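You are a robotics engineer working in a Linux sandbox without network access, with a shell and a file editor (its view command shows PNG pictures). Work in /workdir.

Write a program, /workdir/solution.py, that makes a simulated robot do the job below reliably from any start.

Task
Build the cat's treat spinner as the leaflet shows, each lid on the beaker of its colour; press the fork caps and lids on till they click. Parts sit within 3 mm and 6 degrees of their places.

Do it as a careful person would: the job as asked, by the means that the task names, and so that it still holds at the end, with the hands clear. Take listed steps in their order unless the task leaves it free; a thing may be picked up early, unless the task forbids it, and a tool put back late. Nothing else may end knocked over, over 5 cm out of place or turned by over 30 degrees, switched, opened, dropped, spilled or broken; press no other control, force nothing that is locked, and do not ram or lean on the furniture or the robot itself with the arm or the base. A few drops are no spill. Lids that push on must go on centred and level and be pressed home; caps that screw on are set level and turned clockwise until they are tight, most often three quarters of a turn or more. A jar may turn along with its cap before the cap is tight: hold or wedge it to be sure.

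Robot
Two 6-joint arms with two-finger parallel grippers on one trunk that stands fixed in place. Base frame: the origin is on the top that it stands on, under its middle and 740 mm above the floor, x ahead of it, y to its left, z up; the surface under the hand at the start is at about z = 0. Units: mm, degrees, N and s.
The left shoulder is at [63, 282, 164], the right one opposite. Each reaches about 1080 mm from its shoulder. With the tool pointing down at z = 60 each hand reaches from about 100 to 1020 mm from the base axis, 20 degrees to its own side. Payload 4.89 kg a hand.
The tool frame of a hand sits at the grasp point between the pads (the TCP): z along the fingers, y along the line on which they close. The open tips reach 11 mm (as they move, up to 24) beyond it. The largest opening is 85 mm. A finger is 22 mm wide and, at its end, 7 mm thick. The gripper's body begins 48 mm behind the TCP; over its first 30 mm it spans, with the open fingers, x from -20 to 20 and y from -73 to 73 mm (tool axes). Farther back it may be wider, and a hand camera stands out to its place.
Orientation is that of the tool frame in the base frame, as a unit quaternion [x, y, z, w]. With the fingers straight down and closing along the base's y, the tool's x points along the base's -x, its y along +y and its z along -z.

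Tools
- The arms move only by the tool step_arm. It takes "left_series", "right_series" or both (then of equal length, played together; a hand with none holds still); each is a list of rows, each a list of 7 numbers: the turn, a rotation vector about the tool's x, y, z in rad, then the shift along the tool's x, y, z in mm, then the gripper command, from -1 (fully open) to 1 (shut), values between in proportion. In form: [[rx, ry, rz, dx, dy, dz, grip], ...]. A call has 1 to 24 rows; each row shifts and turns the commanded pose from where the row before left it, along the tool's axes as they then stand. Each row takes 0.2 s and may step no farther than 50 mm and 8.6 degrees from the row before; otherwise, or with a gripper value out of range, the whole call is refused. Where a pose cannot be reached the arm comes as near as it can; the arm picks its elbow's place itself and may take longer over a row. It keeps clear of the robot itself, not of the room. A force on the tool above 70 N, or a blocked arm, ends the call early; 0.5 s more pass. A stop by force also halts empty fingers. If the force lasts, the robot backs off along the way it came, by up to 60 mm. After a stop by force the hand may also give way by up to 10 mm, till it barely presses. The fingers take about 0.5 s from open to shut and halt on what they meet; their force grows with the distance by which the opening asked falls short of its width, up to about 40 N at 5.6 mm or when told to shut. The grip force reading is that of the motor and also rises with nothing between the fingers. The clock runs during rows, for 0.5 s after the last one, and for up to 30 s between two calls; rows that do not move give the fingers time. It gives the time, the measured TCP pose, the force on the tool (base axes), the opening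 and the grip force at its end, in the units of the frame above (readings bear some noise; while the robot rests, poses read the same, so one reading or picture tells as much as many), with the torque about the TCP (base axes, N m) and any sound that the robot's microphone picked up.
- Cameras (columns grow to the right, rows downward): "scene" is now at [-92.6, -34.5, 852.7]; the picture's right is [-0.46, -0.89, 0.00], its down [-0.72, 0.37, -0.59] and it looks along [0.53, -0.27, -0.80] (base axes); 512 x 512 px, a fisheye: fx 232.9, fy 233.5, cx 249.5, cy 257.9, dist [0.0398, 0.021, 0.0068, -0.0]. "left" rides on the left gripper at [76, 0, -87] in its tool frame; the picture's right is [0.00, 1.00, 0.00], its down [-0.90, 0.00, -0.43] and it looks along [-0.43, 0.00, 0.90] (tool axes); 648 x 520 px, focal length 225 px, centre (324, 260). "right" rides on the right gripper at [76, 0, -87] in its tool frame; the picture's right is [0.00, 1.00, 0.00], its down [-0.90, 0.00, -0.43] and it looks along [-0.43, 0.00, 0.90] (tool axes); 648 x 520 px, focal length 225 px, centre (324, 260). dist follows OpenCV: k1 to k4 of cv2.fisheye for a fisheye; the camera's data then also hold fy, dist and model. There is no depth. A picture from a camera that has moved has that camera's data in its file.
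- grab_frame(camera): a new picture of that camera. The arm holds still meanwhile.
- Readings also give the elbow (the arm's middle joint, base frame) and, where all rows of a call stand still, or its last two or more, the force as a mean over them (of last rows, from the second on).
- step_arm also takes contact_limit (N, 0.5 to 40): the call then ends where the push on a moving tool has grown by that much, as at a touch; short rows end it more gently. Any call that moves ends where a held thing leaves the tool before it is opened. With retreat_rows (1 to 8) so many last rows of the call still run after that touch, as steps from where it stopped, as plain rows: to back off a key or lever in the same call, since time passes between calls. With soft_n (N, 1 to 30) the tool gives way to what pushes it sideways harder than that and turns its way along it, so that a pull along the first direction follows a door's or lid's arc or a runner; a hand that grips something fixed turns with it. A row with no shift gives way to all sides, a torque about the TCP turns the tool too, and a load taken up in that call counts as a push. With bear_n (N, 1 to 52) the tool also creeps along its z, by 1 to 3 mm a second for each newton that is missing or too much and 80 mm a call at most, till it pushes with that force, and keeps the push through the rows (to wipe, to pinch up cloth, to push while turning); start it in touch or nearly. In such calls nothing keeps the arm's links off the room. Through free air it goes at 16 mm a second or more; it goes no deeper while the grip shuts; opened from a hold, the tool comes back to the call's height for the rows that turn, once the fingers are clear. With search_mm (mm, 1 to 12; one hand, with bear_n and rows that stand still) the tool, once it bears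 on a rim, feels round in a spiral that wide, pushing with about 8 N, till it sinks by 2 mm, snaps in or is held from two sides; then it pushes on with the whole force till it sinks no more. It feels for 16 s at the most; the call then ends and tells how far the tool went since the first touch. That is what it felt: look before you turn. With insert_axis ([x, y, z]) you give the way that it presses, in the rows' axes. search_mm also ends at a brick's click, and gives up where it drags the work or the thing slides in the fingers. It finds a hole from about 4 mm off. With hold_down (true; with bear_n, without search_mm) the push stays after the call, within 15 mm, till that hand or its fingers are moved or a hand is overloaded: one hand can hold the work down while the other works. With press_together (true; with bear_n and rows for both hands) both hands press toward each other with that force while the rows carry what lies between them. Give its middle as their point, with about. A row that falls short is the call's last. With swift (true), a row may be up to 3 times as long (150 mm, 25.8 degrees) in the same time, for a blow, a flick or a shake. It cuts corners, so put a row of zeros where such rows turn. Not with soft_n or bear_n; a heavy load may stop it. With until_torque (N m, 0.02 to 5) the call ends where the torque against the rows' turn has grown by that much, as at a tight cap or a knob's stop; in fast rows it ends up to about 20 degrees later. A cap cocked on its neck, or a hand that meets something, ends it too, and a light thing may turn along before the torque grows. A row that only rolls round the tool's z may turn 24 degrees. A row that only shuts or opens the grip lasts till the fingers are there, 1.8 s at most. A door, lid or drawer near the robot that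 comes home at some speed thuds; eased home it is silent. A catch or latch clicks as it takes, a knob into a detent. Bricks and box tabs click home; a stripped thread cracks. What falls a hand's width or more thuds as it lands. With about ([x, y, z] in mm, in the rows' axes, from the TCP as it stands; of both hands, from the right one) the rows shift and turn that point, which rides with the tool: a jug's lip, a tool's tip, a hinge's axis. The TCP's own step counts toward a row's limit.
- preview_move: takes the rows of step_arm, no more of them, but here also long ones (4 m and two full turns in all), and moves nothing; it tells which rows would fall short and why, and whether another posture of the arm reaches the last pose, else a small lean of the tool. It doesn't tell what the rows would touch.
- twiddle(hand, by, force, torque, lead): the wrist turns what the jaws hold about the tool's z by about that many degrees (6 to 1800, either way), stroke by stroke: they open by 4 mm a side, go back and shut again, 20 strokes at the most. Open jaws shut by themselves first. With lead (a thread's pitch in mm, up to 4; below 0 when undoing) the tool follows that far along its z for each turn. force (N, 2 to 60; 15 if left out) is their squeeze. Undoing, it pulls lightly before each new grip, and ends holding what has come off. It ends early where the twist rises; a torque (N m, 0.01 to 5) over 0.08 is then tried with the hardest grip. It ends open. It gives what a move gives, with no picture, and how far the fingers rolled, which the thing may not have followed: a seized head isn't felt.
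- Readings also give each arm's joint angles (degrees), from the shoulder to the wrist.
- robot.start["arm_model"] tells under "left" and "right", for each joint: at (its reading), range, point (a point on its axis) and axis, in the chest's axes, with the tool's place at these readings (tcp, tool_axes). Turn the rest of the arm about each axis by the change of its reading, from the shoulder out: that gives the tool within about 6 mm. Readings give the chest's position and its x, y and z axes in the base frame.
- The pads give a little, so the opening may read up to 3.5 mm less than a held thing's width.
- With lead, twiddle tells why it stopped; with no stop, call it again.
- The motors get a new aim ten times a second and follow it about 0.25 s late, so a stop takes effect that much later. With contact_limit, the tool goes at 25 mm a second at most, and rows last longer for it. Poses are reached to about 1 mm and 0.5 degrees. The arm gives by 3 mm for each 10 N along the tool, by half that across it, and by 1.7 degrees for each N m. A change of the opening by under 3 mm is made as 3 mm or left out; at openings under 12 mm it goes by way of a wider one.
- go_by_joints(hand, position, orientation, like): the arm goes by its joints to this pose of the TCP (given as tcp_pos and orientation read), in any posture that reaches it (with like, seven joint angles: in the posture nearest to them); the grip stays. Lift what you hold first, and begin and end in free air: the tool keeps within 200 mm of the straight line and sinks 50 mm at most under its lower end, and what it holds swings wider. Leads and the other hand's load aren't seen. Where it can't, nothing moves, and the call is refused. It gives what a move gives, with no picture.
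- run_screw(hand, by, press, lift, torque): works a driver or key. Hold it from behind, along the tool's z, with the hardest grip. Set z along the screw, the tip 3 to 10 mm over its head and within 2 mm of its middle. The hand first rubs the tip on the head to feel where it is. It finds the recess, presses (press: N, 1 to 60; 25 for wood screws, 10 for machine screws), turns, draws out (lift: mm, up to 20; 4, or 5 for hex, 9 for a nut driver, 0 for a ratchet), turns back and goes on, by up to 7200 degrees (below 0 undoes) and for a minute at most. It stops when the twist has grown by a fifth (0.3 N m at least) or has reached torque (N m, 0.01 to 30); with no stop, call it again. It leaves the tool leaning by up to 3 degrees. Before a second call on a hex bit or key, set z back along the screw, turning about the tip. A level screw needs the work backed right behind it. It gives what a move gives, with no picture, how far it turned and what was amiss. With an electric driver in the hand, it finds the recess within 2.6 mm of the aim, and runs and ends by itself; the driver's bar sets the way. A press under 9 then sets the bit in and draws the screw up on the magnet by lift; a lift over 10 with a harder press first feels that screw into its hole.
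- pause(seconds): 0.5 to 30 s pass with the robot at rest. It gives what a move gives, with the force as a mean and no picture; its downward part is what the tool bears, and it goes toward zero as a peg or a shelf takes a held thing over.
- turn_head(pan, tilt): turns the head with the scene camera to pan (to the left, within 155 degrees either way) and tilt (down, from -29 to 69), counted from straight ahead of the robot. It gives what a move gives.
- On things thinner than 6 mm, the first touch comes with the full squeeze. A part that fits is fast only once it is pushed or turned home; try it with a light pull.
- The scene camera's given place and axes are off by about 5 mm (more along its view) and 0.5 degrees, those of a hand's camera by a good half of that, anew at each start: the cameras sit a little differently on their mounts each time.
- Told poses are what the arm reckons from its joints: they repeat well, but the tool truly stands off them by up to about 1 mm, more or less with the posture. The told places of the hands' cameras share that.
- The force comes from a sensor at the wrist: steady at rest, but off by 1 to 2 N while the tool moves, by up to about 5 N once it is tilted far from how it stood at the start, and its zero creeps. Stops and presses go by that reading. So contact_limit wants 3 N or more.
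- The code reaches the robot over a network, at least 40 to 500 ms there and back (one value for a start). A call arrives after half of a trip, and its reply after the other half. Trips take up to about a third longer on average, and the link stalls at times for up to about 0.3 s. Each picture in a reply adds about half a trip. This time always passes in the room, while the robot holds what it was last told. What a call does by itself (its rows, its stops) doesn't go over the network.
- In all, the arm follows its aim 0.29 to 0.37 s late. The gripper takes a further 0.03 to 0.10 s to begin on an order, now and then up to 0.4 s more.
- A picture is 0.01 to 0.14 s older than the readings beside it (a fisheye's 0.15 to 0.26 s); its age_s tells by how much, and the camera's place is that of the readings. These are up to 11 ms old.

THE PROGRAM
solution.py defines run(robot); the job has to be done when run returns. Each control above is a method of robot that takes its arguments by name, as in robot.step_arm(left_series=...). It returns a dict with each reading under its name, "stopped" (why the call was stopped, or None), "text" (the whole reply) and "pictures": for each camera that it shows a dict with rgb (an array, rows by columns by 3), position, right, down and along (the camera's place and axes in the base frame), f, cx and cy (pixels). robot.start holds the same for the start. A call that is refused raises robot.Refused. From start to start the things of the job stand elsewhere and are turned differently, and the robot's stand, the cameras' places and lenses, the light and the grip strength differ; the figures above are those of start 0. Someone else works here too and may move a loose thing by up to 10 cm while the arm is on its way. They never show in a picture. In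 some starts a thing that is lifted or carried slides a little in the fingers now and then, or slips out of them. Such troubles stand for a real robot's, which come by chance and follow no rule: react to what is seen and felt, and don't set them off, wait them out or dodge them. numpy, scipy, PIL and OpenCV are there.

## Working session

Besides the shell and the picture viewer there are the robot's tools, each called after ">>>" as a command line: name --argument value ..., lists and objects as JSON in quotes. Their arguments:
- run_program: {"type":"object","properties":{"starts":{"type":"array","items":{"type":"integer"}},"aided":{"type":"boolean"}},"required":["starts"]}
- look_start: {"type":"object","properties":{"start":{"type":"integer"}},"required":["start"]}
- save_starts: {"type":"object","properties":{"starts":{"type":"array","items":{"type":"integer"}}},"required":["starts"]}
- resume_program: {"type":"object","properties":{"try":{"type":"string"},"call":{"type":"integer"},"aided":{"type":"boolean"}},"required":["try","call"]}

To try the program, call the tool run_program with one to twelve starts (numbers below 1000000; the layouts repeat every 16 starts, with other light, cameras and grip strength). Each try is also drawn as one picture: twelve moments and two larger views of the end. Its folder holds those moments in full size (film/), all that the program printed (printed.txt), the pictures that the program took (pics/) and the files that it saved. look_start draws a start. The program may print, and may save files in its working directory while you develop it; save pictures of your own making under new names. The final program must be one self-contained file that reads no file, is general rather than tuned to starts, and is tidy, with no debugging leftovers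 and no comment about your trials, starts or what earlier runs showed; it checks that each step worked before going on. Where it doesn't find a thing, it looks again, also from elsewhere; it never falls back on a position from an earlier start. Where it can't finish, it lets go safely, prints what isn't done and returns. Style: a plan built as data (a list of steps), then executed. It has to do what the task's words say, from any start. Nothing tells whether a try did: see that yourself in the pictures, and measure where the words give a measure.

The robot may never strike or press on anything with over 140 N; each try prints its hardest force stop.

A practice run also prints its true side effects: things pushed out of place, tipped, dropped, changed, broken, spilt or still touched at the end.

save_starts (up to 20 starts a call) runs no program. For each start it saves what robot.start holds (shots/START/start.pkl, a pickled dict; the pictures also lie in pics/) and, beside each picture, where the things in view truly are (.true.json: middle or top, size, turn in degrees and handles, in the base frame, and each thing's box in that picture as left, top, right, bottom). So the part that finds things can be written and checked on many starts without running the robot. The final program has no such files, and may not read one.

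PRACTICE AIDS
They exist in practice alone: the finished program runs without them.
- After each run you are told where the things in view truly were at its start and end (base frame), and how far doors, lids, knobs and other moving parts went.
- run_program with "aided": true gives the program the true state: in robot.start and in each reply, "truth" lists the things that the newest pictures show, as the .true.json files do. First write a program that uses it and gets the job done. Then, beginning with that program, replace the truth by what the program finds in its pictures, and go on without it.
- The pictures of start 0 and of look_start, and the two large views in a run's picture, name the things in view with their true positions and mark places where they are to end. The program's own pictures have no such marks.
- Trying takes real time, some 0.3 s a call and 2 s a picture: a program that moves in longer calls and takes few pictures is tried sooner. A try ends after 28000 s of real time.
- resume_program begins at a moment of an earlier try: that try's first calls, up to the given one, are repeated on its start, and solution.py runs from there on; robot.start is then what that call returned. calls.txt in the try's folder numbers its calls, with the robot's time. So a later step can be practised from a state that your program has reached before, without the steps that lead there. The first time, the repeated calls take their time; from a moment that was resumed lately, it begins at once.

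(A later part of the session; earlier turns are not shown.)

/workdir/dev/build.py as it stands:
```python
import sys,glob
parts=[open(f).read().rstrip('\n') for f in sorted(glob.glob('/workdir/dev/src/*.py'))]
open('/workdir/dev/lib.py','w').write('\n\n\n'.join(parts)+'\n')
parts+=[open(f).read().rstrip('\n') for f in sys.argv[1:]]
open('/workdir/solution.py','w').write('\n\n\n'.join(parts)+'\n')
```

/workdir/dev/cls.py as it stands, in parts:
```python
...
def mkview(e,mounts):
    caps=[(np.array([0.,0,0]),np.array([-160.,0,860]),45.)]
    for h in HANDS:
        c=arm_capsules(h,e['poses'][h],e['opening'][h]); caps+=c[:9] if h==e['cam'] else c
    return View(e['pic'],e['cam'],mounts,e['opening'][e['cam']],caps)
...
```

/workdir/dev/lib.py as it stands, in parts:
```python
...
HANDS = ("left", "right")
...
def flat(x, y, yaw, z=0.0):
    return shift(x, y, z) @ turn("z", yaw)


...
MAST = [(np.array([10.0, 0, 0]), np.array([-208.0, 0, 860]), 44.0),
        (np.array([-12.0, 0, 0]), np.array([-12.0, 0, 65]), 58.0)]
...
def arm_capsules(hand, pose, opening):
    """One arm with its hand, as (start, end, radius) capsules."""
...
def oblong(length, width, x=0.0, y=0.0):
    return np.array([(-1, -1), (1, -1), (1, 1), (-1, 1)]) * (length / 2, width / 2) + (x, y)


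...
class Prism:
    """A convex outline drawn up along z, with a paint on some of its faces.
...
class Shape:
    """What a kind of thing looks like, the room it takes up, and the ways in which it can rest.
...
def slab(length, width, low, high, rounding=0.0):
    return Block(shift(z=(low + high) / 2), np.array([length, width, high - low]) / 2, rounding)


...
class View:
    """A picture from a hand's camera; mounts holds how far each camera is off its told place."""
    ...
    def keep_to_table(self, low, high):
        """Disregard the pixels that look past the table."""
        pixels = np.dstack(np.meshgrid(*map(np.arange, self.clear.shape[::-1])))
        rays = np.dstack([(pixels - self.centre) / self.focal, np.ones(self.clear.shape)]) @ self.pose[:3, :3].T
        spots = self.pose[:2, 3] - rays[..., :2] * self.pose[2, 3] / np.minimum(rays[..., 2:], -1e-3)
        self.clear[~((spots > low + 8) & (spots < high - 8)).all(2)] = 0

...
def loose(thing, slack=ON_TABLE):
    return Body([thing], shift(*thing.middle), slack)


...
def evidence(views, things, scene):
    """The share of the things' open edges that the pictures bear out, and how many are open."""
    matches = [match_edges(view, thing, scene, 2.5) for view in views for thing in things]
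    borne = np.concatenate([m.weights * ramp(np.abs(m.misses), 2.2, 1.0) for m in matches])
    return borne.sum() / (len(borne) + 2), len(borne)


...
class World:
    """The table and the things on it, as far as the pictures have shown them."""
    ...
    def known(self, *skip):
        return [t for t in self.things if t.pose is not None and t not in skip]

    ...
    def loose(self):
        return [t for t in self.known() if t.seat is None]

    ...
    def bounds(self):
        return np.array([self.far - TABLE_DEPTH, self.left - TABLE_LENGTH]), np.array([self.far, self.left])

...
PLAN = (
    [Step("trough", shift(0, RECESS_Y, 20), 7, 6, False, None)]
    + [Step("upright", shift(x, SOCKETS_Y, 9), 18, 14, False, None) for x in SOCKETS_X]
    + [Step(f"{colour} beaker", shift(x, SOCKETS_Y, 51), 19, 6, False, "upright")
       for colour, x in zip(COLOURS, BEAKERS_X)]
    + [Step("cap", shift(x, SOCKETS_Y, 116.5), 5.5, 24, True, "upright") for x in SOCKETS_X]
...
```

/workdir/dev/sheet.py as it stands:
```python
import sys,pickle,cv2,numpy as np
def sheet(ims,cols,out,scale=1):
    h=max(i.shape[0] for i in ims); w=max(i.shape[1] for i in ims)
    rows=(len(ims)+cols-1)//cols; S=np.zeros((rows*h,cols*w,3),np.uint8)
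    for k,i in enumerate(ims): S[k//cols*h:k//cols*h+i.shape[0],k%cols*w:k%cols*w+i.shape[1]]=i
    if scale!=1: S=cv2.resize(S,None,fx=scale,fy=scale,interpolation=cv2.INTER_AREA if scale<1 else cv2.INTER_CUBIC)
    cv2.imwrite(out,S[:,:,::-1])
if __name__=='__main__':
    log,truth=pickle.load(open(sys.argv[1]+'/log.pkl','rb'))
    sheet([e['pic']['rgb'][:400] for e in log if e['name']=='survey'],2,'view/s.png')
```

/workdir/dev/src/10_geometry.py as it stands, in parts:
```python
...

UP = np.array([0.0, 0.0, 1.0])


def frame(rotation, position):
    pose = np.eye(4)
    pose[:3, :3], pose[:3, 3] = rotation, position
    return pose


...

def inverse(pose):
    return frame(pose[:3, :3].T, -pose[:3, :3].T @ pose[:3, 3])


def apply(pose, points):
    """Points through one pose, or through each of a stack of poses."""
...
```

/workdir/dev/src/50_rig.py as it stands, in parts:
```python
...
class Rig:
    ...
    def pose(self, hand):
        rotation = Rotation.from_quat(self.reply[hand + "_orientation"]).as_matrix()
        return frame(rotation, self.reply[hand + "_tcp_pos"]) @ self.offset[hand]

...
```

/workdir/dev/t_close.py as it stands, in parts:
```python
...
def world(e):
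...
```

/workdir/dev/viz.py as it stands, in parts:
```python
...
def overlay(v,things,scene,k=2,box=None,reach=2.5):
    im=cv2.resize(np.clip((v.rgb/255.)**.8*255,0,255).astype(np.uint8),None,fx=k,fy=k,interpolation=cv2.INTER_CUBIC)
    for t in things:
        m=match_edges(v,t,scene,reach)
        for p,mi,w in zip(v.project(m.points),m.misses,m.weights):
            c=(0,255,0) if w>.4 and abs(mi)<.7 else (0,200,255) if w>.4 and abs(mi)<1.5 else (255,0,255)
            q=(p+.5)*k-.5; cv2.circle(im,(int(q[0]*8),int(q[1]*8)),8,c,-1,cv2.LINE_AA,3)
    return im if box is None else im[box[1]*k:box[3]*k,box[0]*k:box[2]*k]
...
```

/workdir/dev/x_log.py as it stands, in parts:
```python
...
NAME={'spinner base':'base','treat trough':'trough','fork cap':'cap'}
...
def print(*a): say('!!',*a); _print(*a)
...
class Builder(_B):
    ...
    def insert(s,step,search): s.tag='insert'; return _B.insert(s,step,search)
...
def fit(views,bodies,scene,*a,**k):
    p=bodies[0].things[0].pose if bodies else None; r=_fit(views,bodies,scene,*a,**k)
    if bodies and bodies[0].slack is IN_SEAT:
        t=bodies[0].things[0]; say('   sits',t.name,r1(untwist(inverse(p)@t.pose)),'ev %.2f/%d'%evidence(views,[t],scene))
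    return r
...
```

```bash
cd /workdir; cut -c1-260 runs/016_start0/trace.txt | head -150
```

```text
survey 14 t=86 782.0 642.0 {'left': [3.8, -0.5, -2.0, 0.1, -0.0, 0.1], 'right': [1.7, 1.2, -4.1, -0.1, 0.3, -0.0]} lost []
   [('leaflet', ([1.1, -2.7, 0.2], np.float64(-0.2), np.float64(0.0), 0)), ('trough', ([-1.6, 1.3, 0.0], np.float64(-0.5), np.float64(0.0), 0))]
STEP trough call 34 pic 14 t=86
 take trough [117.4, 199.3, 11.0] left cost 1.4 tilt 14/14 park (0, 360, 400) 
!! trough: things are not as they were round the trough
 examine [118.9, 198.3, 11.0] pic 16 call 41
 take trough [39.8, 218.0, 11.0] left cost 2.8 tilt 14/15 park (0, 360, 400) 
   took: moved [-2.1, 0.4] w 50.0
   load 22 [0.7, -0.1, -0.9, -0.0, 0.1, 0.1] ev 0.82/46 ([0.6, -2.3, -0.9], np.float64(0.2), np.float64(0.3), 0)
   aim base [-0.3, 0.5, -0.0, 0.0, 0.1, 0.0] ev 0.97/113 host [0.0, 0.0] ([0.5, -0.0, -0.5], np.float64(0.3), np.float64(0.1), 0)
   load 23 [0.0, 0.0, 0.0, 0.0, 0.2, 0.0] ev 0.79/46 ([0.8, -2.1, -1.0], np.float64(0.2), np.float64(0.5), 0)
   aim base [0.1, -0.1, -0.0, 0.0, 0.0, -0.0] ev 0.91/85 host [0.0, 0.0] ([0.5, -0.1, -0.5], np.float64(0.2), np.float64(0.1), 0)
    call 70 {'contact_limit': 6} stop: stopped in row 7 (left hand): the force on the tool changed by as much as was asked; the commanded pose now li heard None F [-0.3, 1.2, -0.7] w 50.0 
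   lower 6 -> [-0.4, 0.7, 4.4] clicks 0
    call 71 {'contact_limit': 6} stop: stopped in row 5 (left hand): the force on the tool changed by as much as was asked; the commanded pose now li heard None F [-0.6, 0.4, 1.5] w 50.0 
   lower 6 -> [-0.3, 0.0, 2.9] clicks 0
   released ([0.2, -2.2, -1.1], np.float64(0.2), np.float64(0.6), 2)
   sits trough [-0.6, -0.1, 1.7, -0.0, 2.6, -0.0] ev 0.82/54
STEP upright call 74 pic 25 t=160
 take upright [288.4, 281.2, 56.5] left cost 0.3 tilt 0/0 park (0, 360, 400) 
   took: moved [-0.7, 0.2] w 30.0
   load 27 [-0.9, -0.0, 0.3, 0.0, 0.6, 0.0] ev 0.83/62 ([0.7, 0.9, 0.3], np.float64(-0.7), np.float64(0.6), 0)
   aim base [-0.7, 0.0, -0.4, -0.0, -0.1, 0.0] ev 0.91/102 host [0.0, 0.0] ([0.5, 0.4, -0.8], np.float64(0.3), np.float64(0.0), 0)
   load 28 [1.2, -0.0, -0.1, -0.0, -0.7, 0.0] ev 0.85/62 ([0.4, 0.1, 0.3], np.float64(-0.7), np.float64(1.1), 1)
   aim base [0.2, -0.1, 0.1, 0.0, 0.0, 0.0] ev 0.92/122 host [0.0, 0.0] ([0.4, 0.2, -0.8], np.float64(0.3), np.float64(0.1), 0)
    call 93 {'contact_limit': 6} stop: stopped in row 17 (left hand): the force on the tool changed by as much as was asked; the commanded pose now l heard None F [0.4, -0.2, -0.5] w 30.0 
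   lower 6 -> [-0.2, -0.5, 0.2] clicks 0
    call 94 {'contact_limit': 14} stop: stopped in row 5 (left hand): the force on the tool changed by as much as was asked; the commanded pose now li heard None F [0.3, -0.3, 0.7] w 30.0 
   lower 14 -> [-0.4, -0.5, 0.1] clicks 0
   released ([0.3, 0.4, -0.5], np.float64(-0.7), np.float64(0.2), 0)
   sits upright [-0.6, -0.1, -1.0, -0.0, 0.7, 0.6] ev 0.83/73
STEP upright call 97 pic 30 t=200
 take upright [138.1, 38.1, 56.5] left cost 0.3 tilt 0/0 park (0, 360, 400) 
   took: moved [1.2, 0.2] w 30.0
   load 32 [-0.4, 0.0, -0.5, 0.0, 0.1, 0.0] ev 0.86/62 ([0.9, 0.4, 0.4], np.float64(0.1), np.float64(0.1), 0)
   aim base [0.4, -0.2, 0.3, 0.0, 0.0, -0.0] ev 0.84/143 host [0.0, 0.0] ([0.2, -0.3, -0.5], np.float64(0.3), np.float64(0.1), 0)
   load 33 [0.2, 0.1, -0.1, 0.0, -0.1, 0.0] ev 0.79/62 ([0.9, 0.5, -0.5], np.float64(0.1), np.float64(0.2), 0)
   aim base [-0.1, -0.0, -0.0, 0.0, 0.1, -0.0] ev 0.81/173 host [0.0, 0.0] ([0.2, -0.2, -0.5], np.float64(0.3), np.float64(0.2), 0)
    call 115 {'contact_limit': 6} stop: stopped in row 17 (left hand): the force on the tool changed by as much as was asked; the commanded pose now l heard None F [0.3, 0.8, 1.1] w 30.0 
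   lower 6 -> [0.0, -0.1, -0.2] clicks 0
    call 116 {'contact_limit': 14} stop: stopped in row 5 (left hand): the force on the tool changed by as much as was asked; the commanded pose now li heard None F [0.3, 0.6, 1.5] w 30.0 
   lower 14 -> [0.3, -0.1, -0.2] clicks 0
   released ([0.4, 0.1, -0.5], np.float64(0.4), np.float64(0.3), 0)
   sits upright [-0.4, -0.0, -1.1, 0.0, 0.4, 0.1] ev 0.85/76
STEP upright call 119 pic 35 t=236
 take upright [418.1, 67.2, 56.5] left cost 0.4 tilt 0/0 park (0, 360, 400) 
   took: moved [1.0, 0.9] w 30.0
   load 37 [-0.6, -0.0, -0.4, -0.0, 0.2, 0.0] ev 0.87/59 ([0.3, -0.6, -1.2], np.float64(-0.7), np.float64(0.6), 1)
   aim base [0.5, 0.5, 0.0, 0.0, -0.1, 0.1] ev 0.66/152 host [0.0, 0.0] ([0.7, -0.4, -0.5], np.float64(0.4), np.float64(0.1), 0)
   load 38 [-0.1, -0.0, -2.5, -0.0, -0.0, 0.0] ev 0.86/64 ([0.7, 0.4, -0.6], np.float64(0.3), np.float64(0.1), 0)
   aim base [0.0, -0.1, 0.1, 0.1, -0.0, -0.0] ev 0.60/113 host [0.0, 0.0] ([0.6, -0.4, -0.5], np.float64(0.3), np.float64(0.2), 0)
    call 137 {'contact_limit': 6} stop: stopped in row 17 (left hand): the force on the tool changed by as much as was asked; the commanded pose now l heard None F [0.3, 1.0, 0.8] w 30.0 
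   lower 6 -> [-0.5, 0.3, -0.6] clicks 0
    call 138 {'contact_limit': 14} stop: stopped in row 5 (left hand): the force on the tool changed by as much as was asked; the commanded pose now li heard None F [0.3, 1.2, 0.6] w 30.0 
   lower 14 -> [-0.4, 0.0, -0.6] clicks 0
   released ([0.2, 0.2, -0.9], np.float64(0.3), np.float64(0.1), 0)
   sits upright [-0.1, -0.1, -0.4, -0.0, 0.2, -0.1] ev 0.85/76
STEP upright call 141 pic 40 t=275
 take upright [412.8, 353.0, 56.5] left cost 0.8 tilt 0/0 park (0, 360, 400) 
   took: moved [-0.4, -0.2] w 30.0
   load 42 [-0.7, -0.0, 2.2, -0.0, 0.5, 0.0] ev 0.72/50 ([0.5, 1.0, 2.1], np.float64(-0.2), np.float64(0.7), 0)
   aim base [-0.1, 0.4, 0.3, -0.0, -0.0, -0.1] ev 0.82/127 host [0.0, 0.0] ([0.8, -0.0, -0.7], np.float64(0.2), np.float64(0.1), 0)
   load 43 [-0.4, -0.0, 0.9, -0.0, 0.4, 0.0] ev 0.69/51 ([0.9, 1.0, 3.5], np.float64(-0.7), np.float64(0.6), 0)
   aim base [0.1, -0.1, 0.2, 0.1, 0.1, -0.0] ev 0.73/105 host [0.0, 0.0] ([0.7, -0.2, -0.5], np.float64(0.2), np.float64(0.2), 0)
    call 160 {'contact_limit': 6} stop: stopped in row 4 (left hand): the force on the tool changed by as much as was asked; the commanded pose now li heard None F [-0.2, 1.2, 0.9] w 30.0 
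   lower 6 -> [0.8, 1.2, 19.9] clicks 0
   load 44 [1.3, -0.0, -7.3, -0.0, -0.6, 0.0] ev 0.68/45 ([0.8, -0.0, 1.3], np.float64(-0.8), np.float64(0.6), 1)
   aim base [-0.1, -0.1, -0.3, -0.1, -0.0, 0.2] ev 0.79/139 host [0.0, 0.0] ([0.5, -0.0, -0.7], np.float64(0.3), np.float64(0.1), 0)
   load 45 [2.2, 0.0, -72.9, 0.0, -0.9, 0.0] ev 0.15/52 ([1.0, -0.3, -2.7], np.float64(-0.7), np.float64(0.6), 0)
   aim base [0.2, 0.1, 0.1, 0.0, -0.0, -0.1] ev 0.70/108 host [0.0, 0.0] ([0.6, -0.3, -0.6], np.float64(0.3), np.float64(0.1), 0)
   lower 6 -> [-0.4, 0.2, -41.2] clicks 0
   lower 14 -> [-0.3, 0.2, -43.4] clicks 0
   released ([0.4, -0.5, -32.7], np.float64(0.2), np.float64(0.1), 0)
   sits upright [0.3, -0.2, -0.3, -0.2, -0.3, -0.3] ev 0.82/76
STEP red beaker call 175 pic 47 t=334
 take red beaker [479.0, -146.6, 40.0] left cost 0.4 tilt 0/0 park (-25, 360, 400) 
   took: moved [0.4, 0.4] w 50.0
   load 49 [-1.2, 0.0, -3.7, 0.0, 0.6, 0.5] ev 0.80/102 ([0.6, -0.5, -1.8], np.float64(-0.2), np.float64(0.4), 0)
   aim base [-0.0, -0.1, -0.1, -0.0, 0.0, -0.1] ev 0.81/174 host [-0.0, -0.2] ([0.4, -0.2, -0.8], np.float64(0.3), np.float64(0.1), 0)
   load 50 [0.4, 0.1, -61.2, 0.0, -0.2, -0.8] ev 0.16/113 ([0.9, -1.8, -9.2], np.float64(-0.4), np.float64(0.4), 1)
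   aim base [0.0, 0.1, -0.0, 0.0, 0.0, -0.0] ev 0.88/154 host [-0.0, -0.2] ([0.5, -0.2, -0.9], np.float64(0.3), np.float64(0.1), 0)
   lower 6 -> [0.5, 0.9, -34.8] clicks 0
   released ([1.8, 0.8, -26.4], np.float64(0.5), np.float64(0.4), 0)
   sits red beaker [0.8, -0.4, -0.1, 0.0, -0.5, -0.1] ev 0.68/117
STEP yellow beaker call 197 pic 52 t=366
 take yellow beaker [409.9, -460.6, 40.0] right cost 0.7 tilt 0/0 park (0, 360, 400) 
   took: moved [-1.9, -0.4] w 50.0
   load 54 [-1.0, 0.0, -0.7, -0.0, 1.1, 0.9] ev 0.65/100 ([-1.0, 0.9, -0.4], np.float64(0.3), np.float64(1.4), 0)
   aim base [-0.0, -1.0, 0.4, -0.1, -0.2, 0.1] ev 0.68/243 host [-0.0, -0.0] ([-0.7, -0.6, -0.6], np.float64(0.3), np.float64(0.0), 0)
   load 55 [0.1, 0.0, -0.2, -0.0, -0.2, 0.3] ev 0.75/94 ([-0.6, 1.2, -0.0], np.float64(0.7), np.float64(0.5), 2)
   aim base [0.1, 0.0, -0.2, 0.0, 0.0, 0.0] ev 0.69/265 host [-0.0, -0.0] ([-0.6, -0.7, -0.8], np.float64(0.4), np.float64(0.0), 0)
    call 216 {'contact_limit': 6} stop: stopped in row 17 (right hand): the force on the tool changed by as much as was asked; the commanded pose now  heard None F [-0.1, -0.2, 0.1] w 50.0 
   lower 6 -> [0.5, -0.7, -0.0] clicks 0
   released ([-0.1, 0.2, -0.3], np.float64(0.4), np.float64(0.2), 0)
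   sits yellow beaker [-0.3, -0.3, -0.3, -0.7, 0.6, 0.2] ev 0.58/111
STEP blue beaker call 219 pic 57 t=402
 take blue beaker [343.1, -326.7, 40.0] right cost 0.5 tilt 0/0 park (0, 360, 400) 
   took: moved [1.3, 0.3] w 50.0
   load 59 [0.2, -0.1, -0.7, -0.0, -0.6, 1.1] ev 0.77/101 ([-0.6, 0.6, -0.4], np.float64(0.6), np.float64(0.9), 0)
   aim base [-0.2, -0.1, 0.2, 0.0, -0.3, 0.0] ev 0.64/240 host [0.0, 0.1] ([-0.7, -0.4, -0.3], np.float64(0.4), np.float64(0.1), 0)
   load 60 [0.3, -0.0, 0.3, -0.0, -0.4, 0.2] ev 0.64/95 ([-0.4, 0.2, 0.1], np.float64(1.5), np.float64(0.6), 0)
   aim base [0.2, 0.1, -0.4, -0.1, 0.0, -0.0] ev 0.77/196 host [-0.1, 0.3] ([-0.6, -0.6, -0.8], np.float64(0.3), np.float64(0.1), 0)
    call 237 {'contact_limit': 6} stop: stopped in row 17 (right hand): the force on the tool changed by as much as was asked; the commanded pose now  heard None F [0.0, -0.3, 0.3] w 50.0 
   lower 6 -> [0.3, 0.5, 0.1] clicks 0
   released ([-0.2, 0.6, -0.1], np.float64(0.7), np.float64(0.4), 0)
   sits blue beaker [-0.4, -0.1, 0.3, -0.1, 0.4, -0.1] ev 0.58/116
STEP cap call 240 pic 62 t=434
 take cap [448.7, 203.4, 8.5] right cost 0.6 tilt 0/0 park (-25, 360, 400) 
   took: moved [-1.3, -1.1] w 37.2
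   load 64 [1.0, -0.0, -5.2, -0.0, -1.1, 0.0] ev 0.93/28 ([-0.5, 0.6, -2.1], np.float64(0.3), np.float64(1.0), 0)
   aim base [0.8, -0.1, 1.3, 0.1, 0.1, 0.3] ev 0.59/390 host [0.2, 0.2] ([-0.6, -1.3, 0.6], np.float64(0.5), np.float64(0.1), 0)
   load 65 [0.0, -0.0, -0.3, -0.0, -0.0, -0.0] ev 0.83/26 ([-1.2, 0.5, -2.7], np.float64(0.3), np.float64(0.3), 1)
   aim base [0.2, 0.1, -0.4, -0.0, 0.0, 0.2] ev 0.54/324 host [0.3, 0.3] ([-0.5, -1.5, 0.2], np.float64(0.7), np.float64(0.1), 0)
   lower 6 -> [0.5, 0.2, -2.6] clicks 0
   lower 24 -> [0.8, 0.6, -3.1] clicks 0
   released ([-0.2, 1.2, -3.3], np.float64(-0.2), np.float64(0.3), 0)
   PRESS
    call 267 {'contact_limit': 25} stop: None heard snap F [-2.2, -0.3, 22.4] w 11.6 
   sits cap [-0.4, 0.3, -2.7, 0.1, 0.4, 0.4] ev 0.91/47
STEP cap call 270 pic 68 t=481
 take cap [355.1, 193.7, 8.5] right cost 0.4 tilt 0/0 park (-25, 360, 400) 
   took: moved [-1.1, -0.5] w 36.8
    call 282 {} stop: stopped in row 5 (right hand): the held thing left the tool; the commanded pose is now the measured one heard thud F [-0.5, -0.2, -0.7] w 0.0 
!! cap: the cap is not in the fingers
 examine [354.7, 129.8, 183.6] pic 70 call 282
 take cap [313.6, 335.2, 8.5] left cost 0.7 tilt 0/0 park (-25, 360, 400) 
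   took: moved [-0.2, -0.6] w 37.2
   load 76 [0.8, -0.0, -67.9, -0.0, -0.0, -0.0] ev 0.25/32 ([1.1, 0.9, -5.7], np.float64(0.4), np.float64(0.2), 0)
   aim base [-1.3, 0.7, -0.9, 0.1, 0.2, -0.2] ev 0.69/354 host [0.1, 0.1] ([0.4, -0.4, -1.0], np.float64(0.3), np.float64(0.2), 0)
   load 77 [56524278.0, 7650435.9, -6581434036.7, 0.0, 0.1, -0.1] ev 0.00/27 ([-267.8, -139.4, -17683.1], np.float64(-41.5), np.float64(0.3), 0)
   aim base [-0.3, 0.2, 0.2, 0.0, 0.1, 0.0] ev 0.63/413 host [0.1, 0.3] ([0.6, -0.1, -0.9], np.float64(0.3), np.float64(0.3), 0)
    call 308 {} stop: None heard None F [0.0, 0.8, -0.3] w 37.2 time: 604.3
left_tcp_pos: [318.7, -30.8, 633.9]
left_orientation: [0.698, 0.716, 0.0, 0.002]
left_force: [0.0, 0.8, -0.3]
left_torque: [-0.11, 0.01, 0.0]
left_grip_width: 37.2
left_grasp_force: 40.2
left_joint angles: [45.2, 27.5, 0.0, 3.9, 31.7, 90.0, -43.4]
left_elbow: [194.0, 276.1, 540.9]
left h
!! cap: the left arm did not get to [-2.540000e+03 -1.482950e+05  9.431065e+06]
!! cap: the cap cannot be brought there as it is held
!! cap: the cap cannot be brought there as it is held
!! cap: the cap cannot be brought there as it is held
!! cap: the cap cannot be brought there as it is held
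!! cap: the cap cannot be brought there as it is held
!! cap: the cap cannot be brought there as it is held
!! cap: the cap cannot be brought there as it is held
!! cap: the cap cannot be brought there as it is held
```

```bash
cd /workdir; python3 - <<'E'
p='dev/src/10_geometry.py'; s=open(p).read()
s=s.replace('''def inverse(pose):
    return frame(pose[:3, :3].T, -pose[:3, :3].T @ pose[:3, 3])


''','')
s=s.replace("UP = np.array([0.0, 0.0, 1.0])\n","UP = np.array([0.0, 0.0, 1.0])\ninverse = np.linalg.inv\n")
open(p,'w').write(s)
E
python3 dev/build.py dev/x_log.py; cat > dev/rl.py <<'E'
"""read traced runs"""
from viz import *
import glob
def load(run):
    LOG,ST=pickle.load(open(glob.glob(f'/workdir/runs/{run}*/log.pkl')[0],'rb')); return LOG
def ortho(p): return None if p is None else frame(Rotation.from_matrix(p[:3,:3]).as_matrix(),p[:3,3])
def restore(e):
    st=e['state']; W=World(); W.mounts.update(st['mounts']); W.far,W.left=st['far'],st['left']; W.measured=W.far<1500
    for t,p,s in zip(W.things,st['poses'],st['seats']): t.pose,t.seat=ortho(p),s
    return W
def view(e,W):
    p=dict(e['pic']); p['rgb']=cv2.imdecode(p['rgb'],1)
    caps=MAST+[c for h in HANDS for c in arm_capsules(h,ortho(e['poses'][h]),e['opening'][h])[:9 if h==e['cam'] else None]]
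    v=View(p,e['cam'],W.mounts,e['opening'][e['cam']],caps)
    if W.measured: v.keep_to_table(*W.bounds())
    return v
def both(e):
    W=restore(e); v=view(e,W); h=e['state']['held']; held=None
    if h and h[0]==e['cam']: held=W.things[h[1]]; held.pose=ortho(v.tool@inverse(h[2]))
    return W,v,held
def tpose(t,truth):
    C=[x for x in truth if NAME.get(x['name'],x['name'])==t.name]; c=min(C,key=lambda x:np.linalg.norm(t.middle-x['centre'])); return c
def rgb(e): return cv2.imdecode(e['pic']['rgb'],1)
E
python3 - <<'E'
import sys; sys.path.insert(0,'/workdir/dev')
from rl import *
L=load('016'); ims=[]
for i in (14,20,21,22,23,24):
    W,v,h=both(L[i]); t=W.things[2]; c=tpose(t,L[i]['truth']); print(i,L[i]['name'],c['centre'],c['yaw'],c['tilt'],c['size'],t.middle)
    if i==24: t.pose=W.base.pose@PLAN[0].seat
    if i in(14,20,21): fit([v],[loose(t)],W.known()); print(t.middle)
    ims.append(overlay(v,[t]+([W.base] if i>21 else []),W.known(),2,(174,20,474,420)))
sheet(ims,3,'view/s.png')
E
```

```text
14 take [119.0, 198.0, 11.0] -25.0 0 [200.0, 50.0, 22.0] [117.4  199.31  11.  ]
[118.74 198.39  11.  ]
20 take [39.0, 217.0, 11.0] -25.0 0 [200.0, 50.0, 22.0] [ 39.78 217.99  11.  ]
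[ 37.84 218.68  11.  ]
21 take [39.0, 217.0, 11.0] -25.0 0 [200.0, 50.0, 22.0] [ 37.87 218.7   11.  ]
[ 37.78 218.47  11.  ]
22 insert [245.0, -66.0, 92.0] 91.0 0 [200.0, 50.0, 22.0] [245.59 -67.66  92.  ]
23 insert [244.0, -65.0, 45.0] 91.0 0 [200.0, 50.0, 22.0] [244.77 -67.02  43.95]
24 after [245.0, -65.0, 35.0] 91.0 2 [200.0, 50.0, 22.0] [245.17 -67.16  33.86]
```

View /workdir/view/s.png

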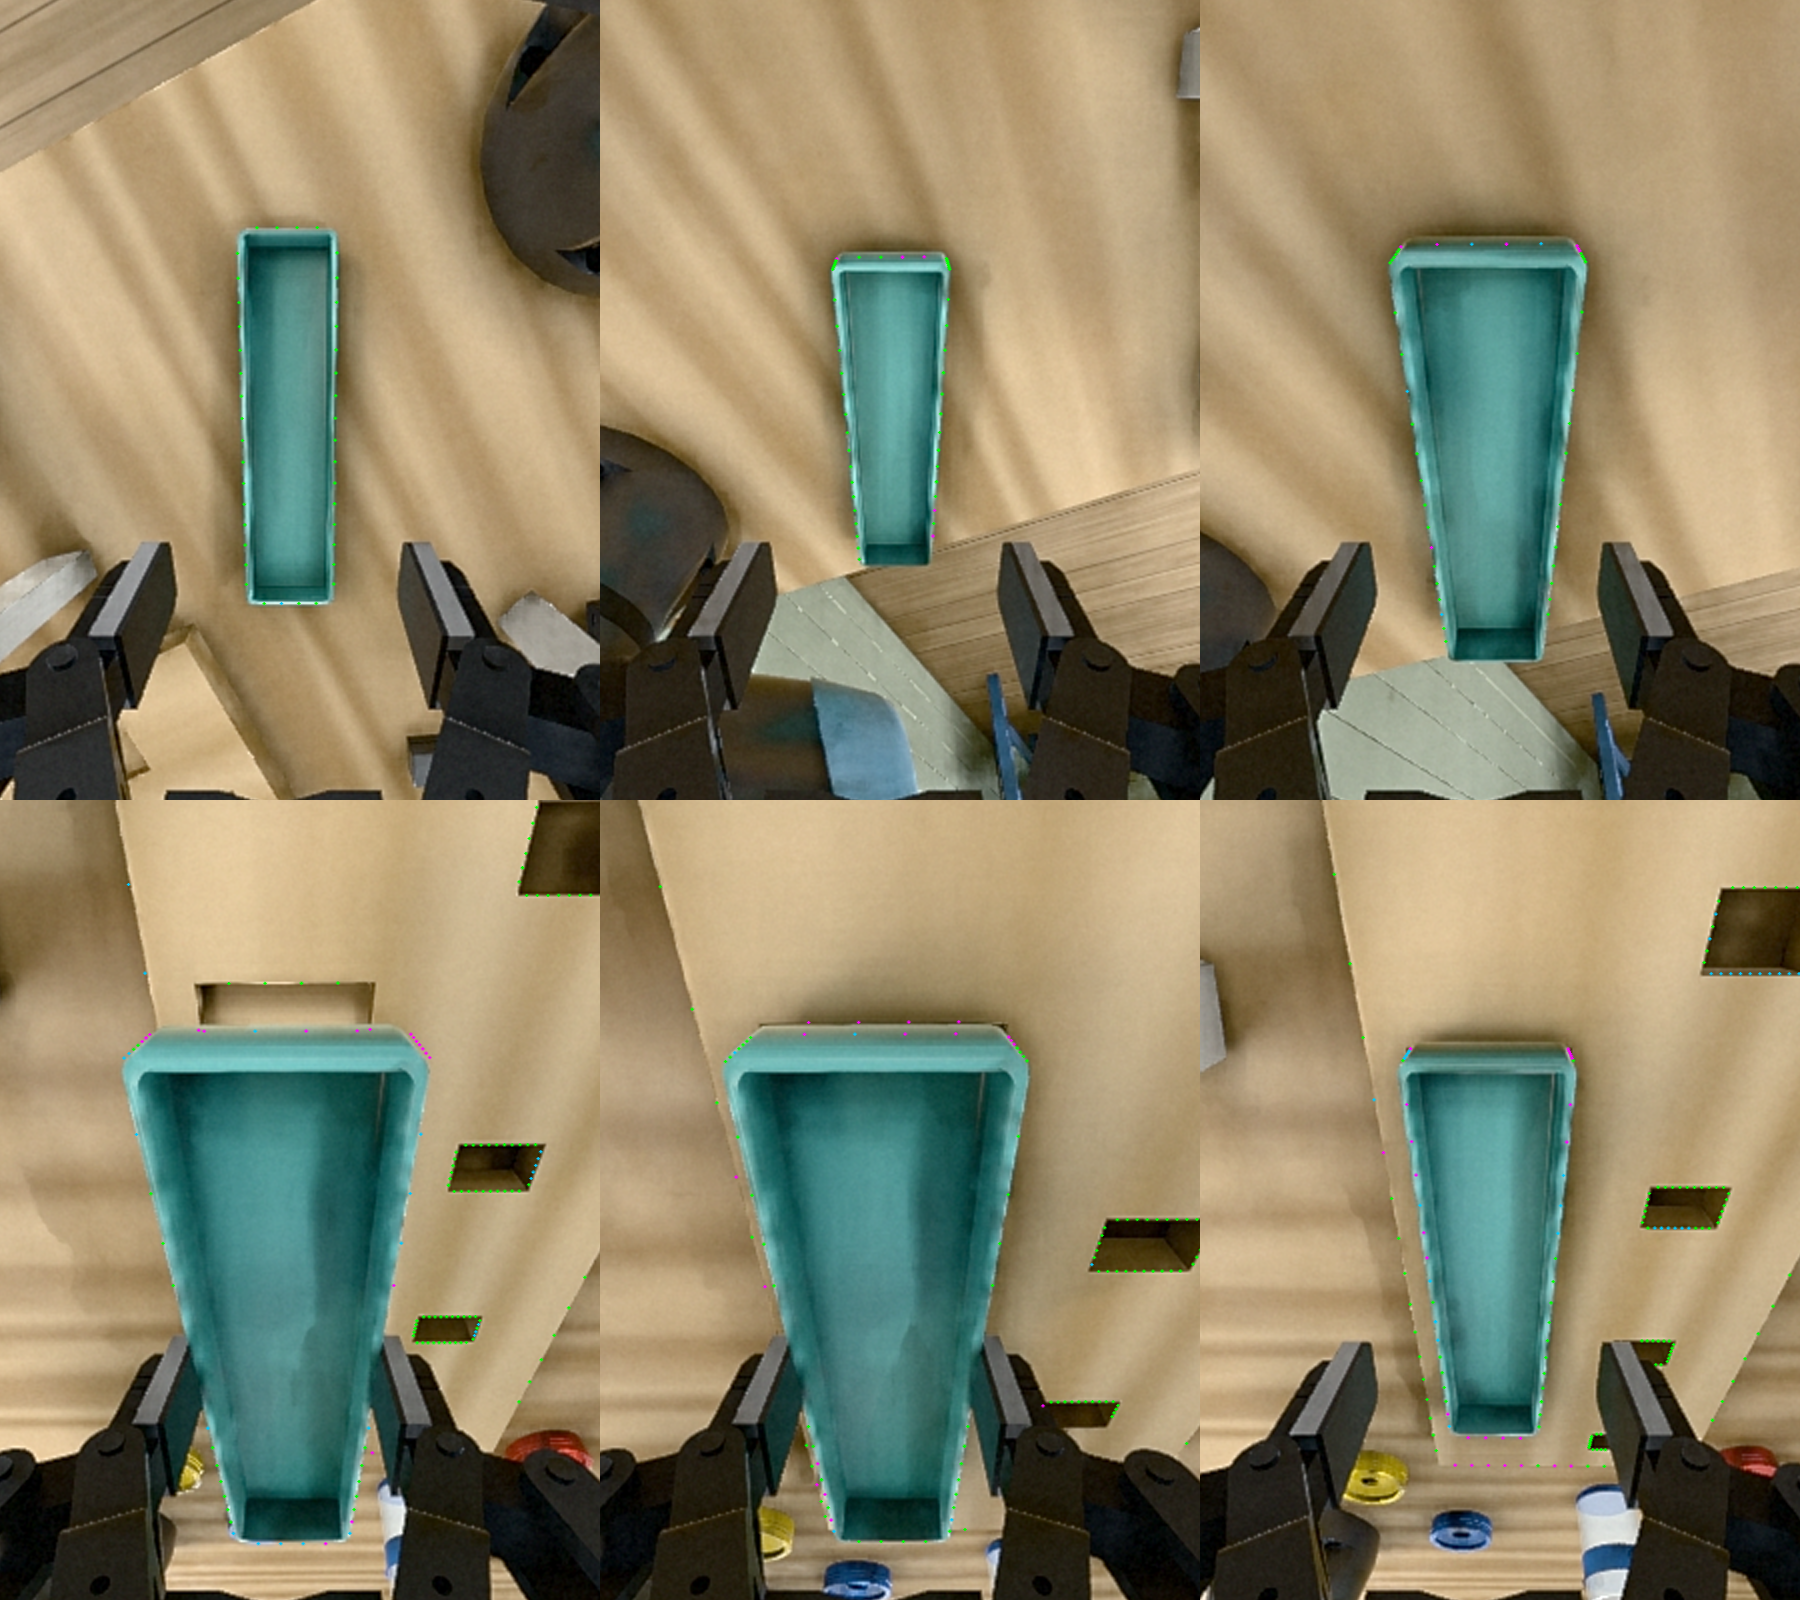

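```bash
cd /workdir; cat > dev/t_trough.py <<'E'
from rl import *
import t_close as TC
def rounded(l,w,c):
    return np.array([(-l/2+c,-w/2),(l/2-c,-w/2),(l/2,-w/2+c),(l/2,w/2-c),(l/2-c,w/2),(-l/2+c,w/2),(-l/2,w/2-c),(-l/2,-w/2+c)])
def mk(t,c):
    P=[Prism(rounded(200,50,c) if c else oblong(200,50),0,22,'teal')]
    if t: P+=[Prism(oblong(200-2*t,50-2*t)[::-1],21,22,'white',('top',))]
    return Shape(P,[slab(200,50,0,22)],[np.eye(4)],[0])
L=load('016'); C=[]
for i in (14,20,21,22,23):
    W,v,h=both(L[i]); t=W.things[2]; c=tpose(t,L[i]['truth']); C.append((v,W.known(),t,flat(*c['centre'][:2],c['yaw'],c['centre'][2]-11)))
for e in TC.L[:6]:
    if e['name']=='pre trough':
        v=mkview(e,TC.mounts); W=TC.world(e); C.append((v,list(W.values()),W['trough'],flat(119,198,-25)))
import lib
for dens in (12,4):
  def _edge(start, span, *faces):
        length = np.linalg.norm(span)
        count = int(np.clip(length / 3 if length < 40 else length / dens, 1, 16))
        return [(start + span * (k + 1) / (count + 1), span / length, *faces) for k in range(count)]
  Prism._edge=staticmethod(_edge)
  for t_,c_ in ((0,0),(0,1.5),(2,1.5),(2.5,1.5),(3,1.5),(3,0),(3.5,1.5)):
    sh=mk(t_,c_); o=[]
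    for v,S,t,p in C:
        t.shape=sh; t.pose=p.copy(); fit([v],[loose(t)],S,(9,5,3,2)); o.append('%5.1f,%4.1f(%.2f)'%(*(inverse(p)@t.pose)[:2,3],evidence([v],[t],S)[0]))
    print(dens,t_,c_,*o)
E
python3 dev/t_trough.py
```

```text
12 0 0  -0.3, 0.2(0.94)  -1.4, 1.0(0.86)  -1.7, 0.8(0.84)  -2.5,-0.5(0.77)  -2.1,-0.7(0.70)  -0.2,-0.1(0.92)   0.2,-0.3(0.94)
12 0 1.5  -0.4, 0.2(0.92)  -1.0, 1.0(0.92)  -0.7, 0.9(0.93)  -1.4,-0.5(0.82)  -1.1,-0.7(0.73)  -0.0,-0.1(0.95)   0.1,-0.3(0.94)
12 2 1.5   0.4, 0.3(0.91)  -0.5, 1.0(0.89)  -0.4, 0.8(0.89)  -1.2,-0.4(0.83)  -1.1,-0.7(0.80)   0.0,-0.1(0.90)  -0.2,-0.3(0.88)
12 2.5 1.5   0.3, 0.3(0.94)  -0.8, 0.9(0.90)  -0.4, 0.8(0.91)  -1.3,-0.5(0.83)  -0.9,-0.7(0.77)  -0.2,-0.2(0.94)   0.2,-0.3(0.95)
12 3 1.5  -0.2, 0.3(0.94)  -0.9, 0.9(0.90)  -0.7, 0.9(0.88)  -1.4,-0.4(0.81)  -1.2,-0.7(0.71)  -0.2,-0.1(0.92)   0.4,-0.3(0.90)
12 3 0  -0.1, 0.3(0.96)  -1.2, 0.9(0.89)  -1.7, 0.8(0.80)  -2.4,-0.5(0.76)  -2.1,-0.7(0.71)  -0.3,-0.2(0.94)   0.4,-0.3(0.91)
12 3.5 1.5  -0.5, 0.2(0.92)  -0.9, 0.9(0.91)  -0.6, 0.9(0.81)  -1.4,-0.5(0.67)  -1.2,-0.7(0.63)  -0.0,-0.1(0.87)   0.2,-0.2(0.77)
4 0 0  -0.2, 0.2(0.94)  -1.2, 1.1(0.90)  -1.0, 0.8(0.85)  -2.4,-0.4(0.62)  -2.2,-0.7(0.54)  -0.1,-0.1(0.92)   0.1,-0.3(0.93)
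4 0 1.5  -0.2, 0.2(0.93)   0.2, 1.0(0.87)  -0.8, 0.9(0.93)  -1.4,-0.5(0.70)  -1.2,-0.7(0.59)  -0.1,-0.1(0.93)   0.1,-0.3(0.95)
4 2 1.5   0.4, 0.3(0.90)   0.1, 1.0(0.88)  -0.4, 0.8(0.90)  -1.2,-0.4(0.79)  -0.8,-0.6(0.73)  -0.0,-0.1(0.91)  -0.0,-0.3(0.90)
4 2.5 1.5   0.4, 0.3(0.93)   0.5, 1.0(0.89)  -0.3, 0.8(0.88)  -0.7,-0.5(0.72)  -0.4,-0.7(0.68)  -0.2,-0.2(0.94)   0.2,-0.4(0.96)
4 3 1.5  -0.1, 0.2(0.94)   0.6, 0.9(0.88)  -0.8, 0.9(0.84)  -1.3,-0.4(0.68)   0.2,-0.7(0.63)  -0.2,-0.2(0.91)   0.5,-0.3(0.92)
4 3 0  -0.0, 0.3(0.95)   0.7, 0.9(0.87)  -0.9, 0.9(0.77)  -0.2,-0.4(0.67)   0.2,-0.7(0.63)  -0.2,-0.2(0.92)   0.5,-0.3(0.92)
4 3.5 1.5  -0.3, 0.2(0.89)   0.5, 0.9(0.85)  -0.9, 0.9(0.78)  -1.4,-0.5(0.61)  -0.9,-0.8(0.53)  -0.2,-0.1(0.83)   0.3,-0.2(0.81)
```

```bash
cd /workdir; wc -l dev/src/*; cat dev/build.py
```

```text
   18 dev/src/00_head.py
   87 dev/src/10_geometry.py
  220 dev/src/20_arm.py
  185 dev/src/30_shapes.py
  119 dev/src/40_view.py
  140 dev/src/42_fit.py
   51 dev/src/44_find.py
  215 dev/src/46_world.py
   75 dev/src/50_rig.py
  210 dev/src/60_planner.py
  353 dev/src/70_builder.py
   27 dev/src/80_plan.py
 1700 total
import sys,glob
parts=[open(f).read().rstrip('\n') for f in sorted(glob.glob('/workdir/dev/src/*.py'))]
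open('/workdir/dev/lib.py','w').write('\n\n\n'.join(parts)+'\n')
parts+=[open(f).read().rstrip('\n') for f in sys.argv[1:]]
open('/workdir/solution.py','w').write('\n\n\n'.join(parts)+'\n')
```

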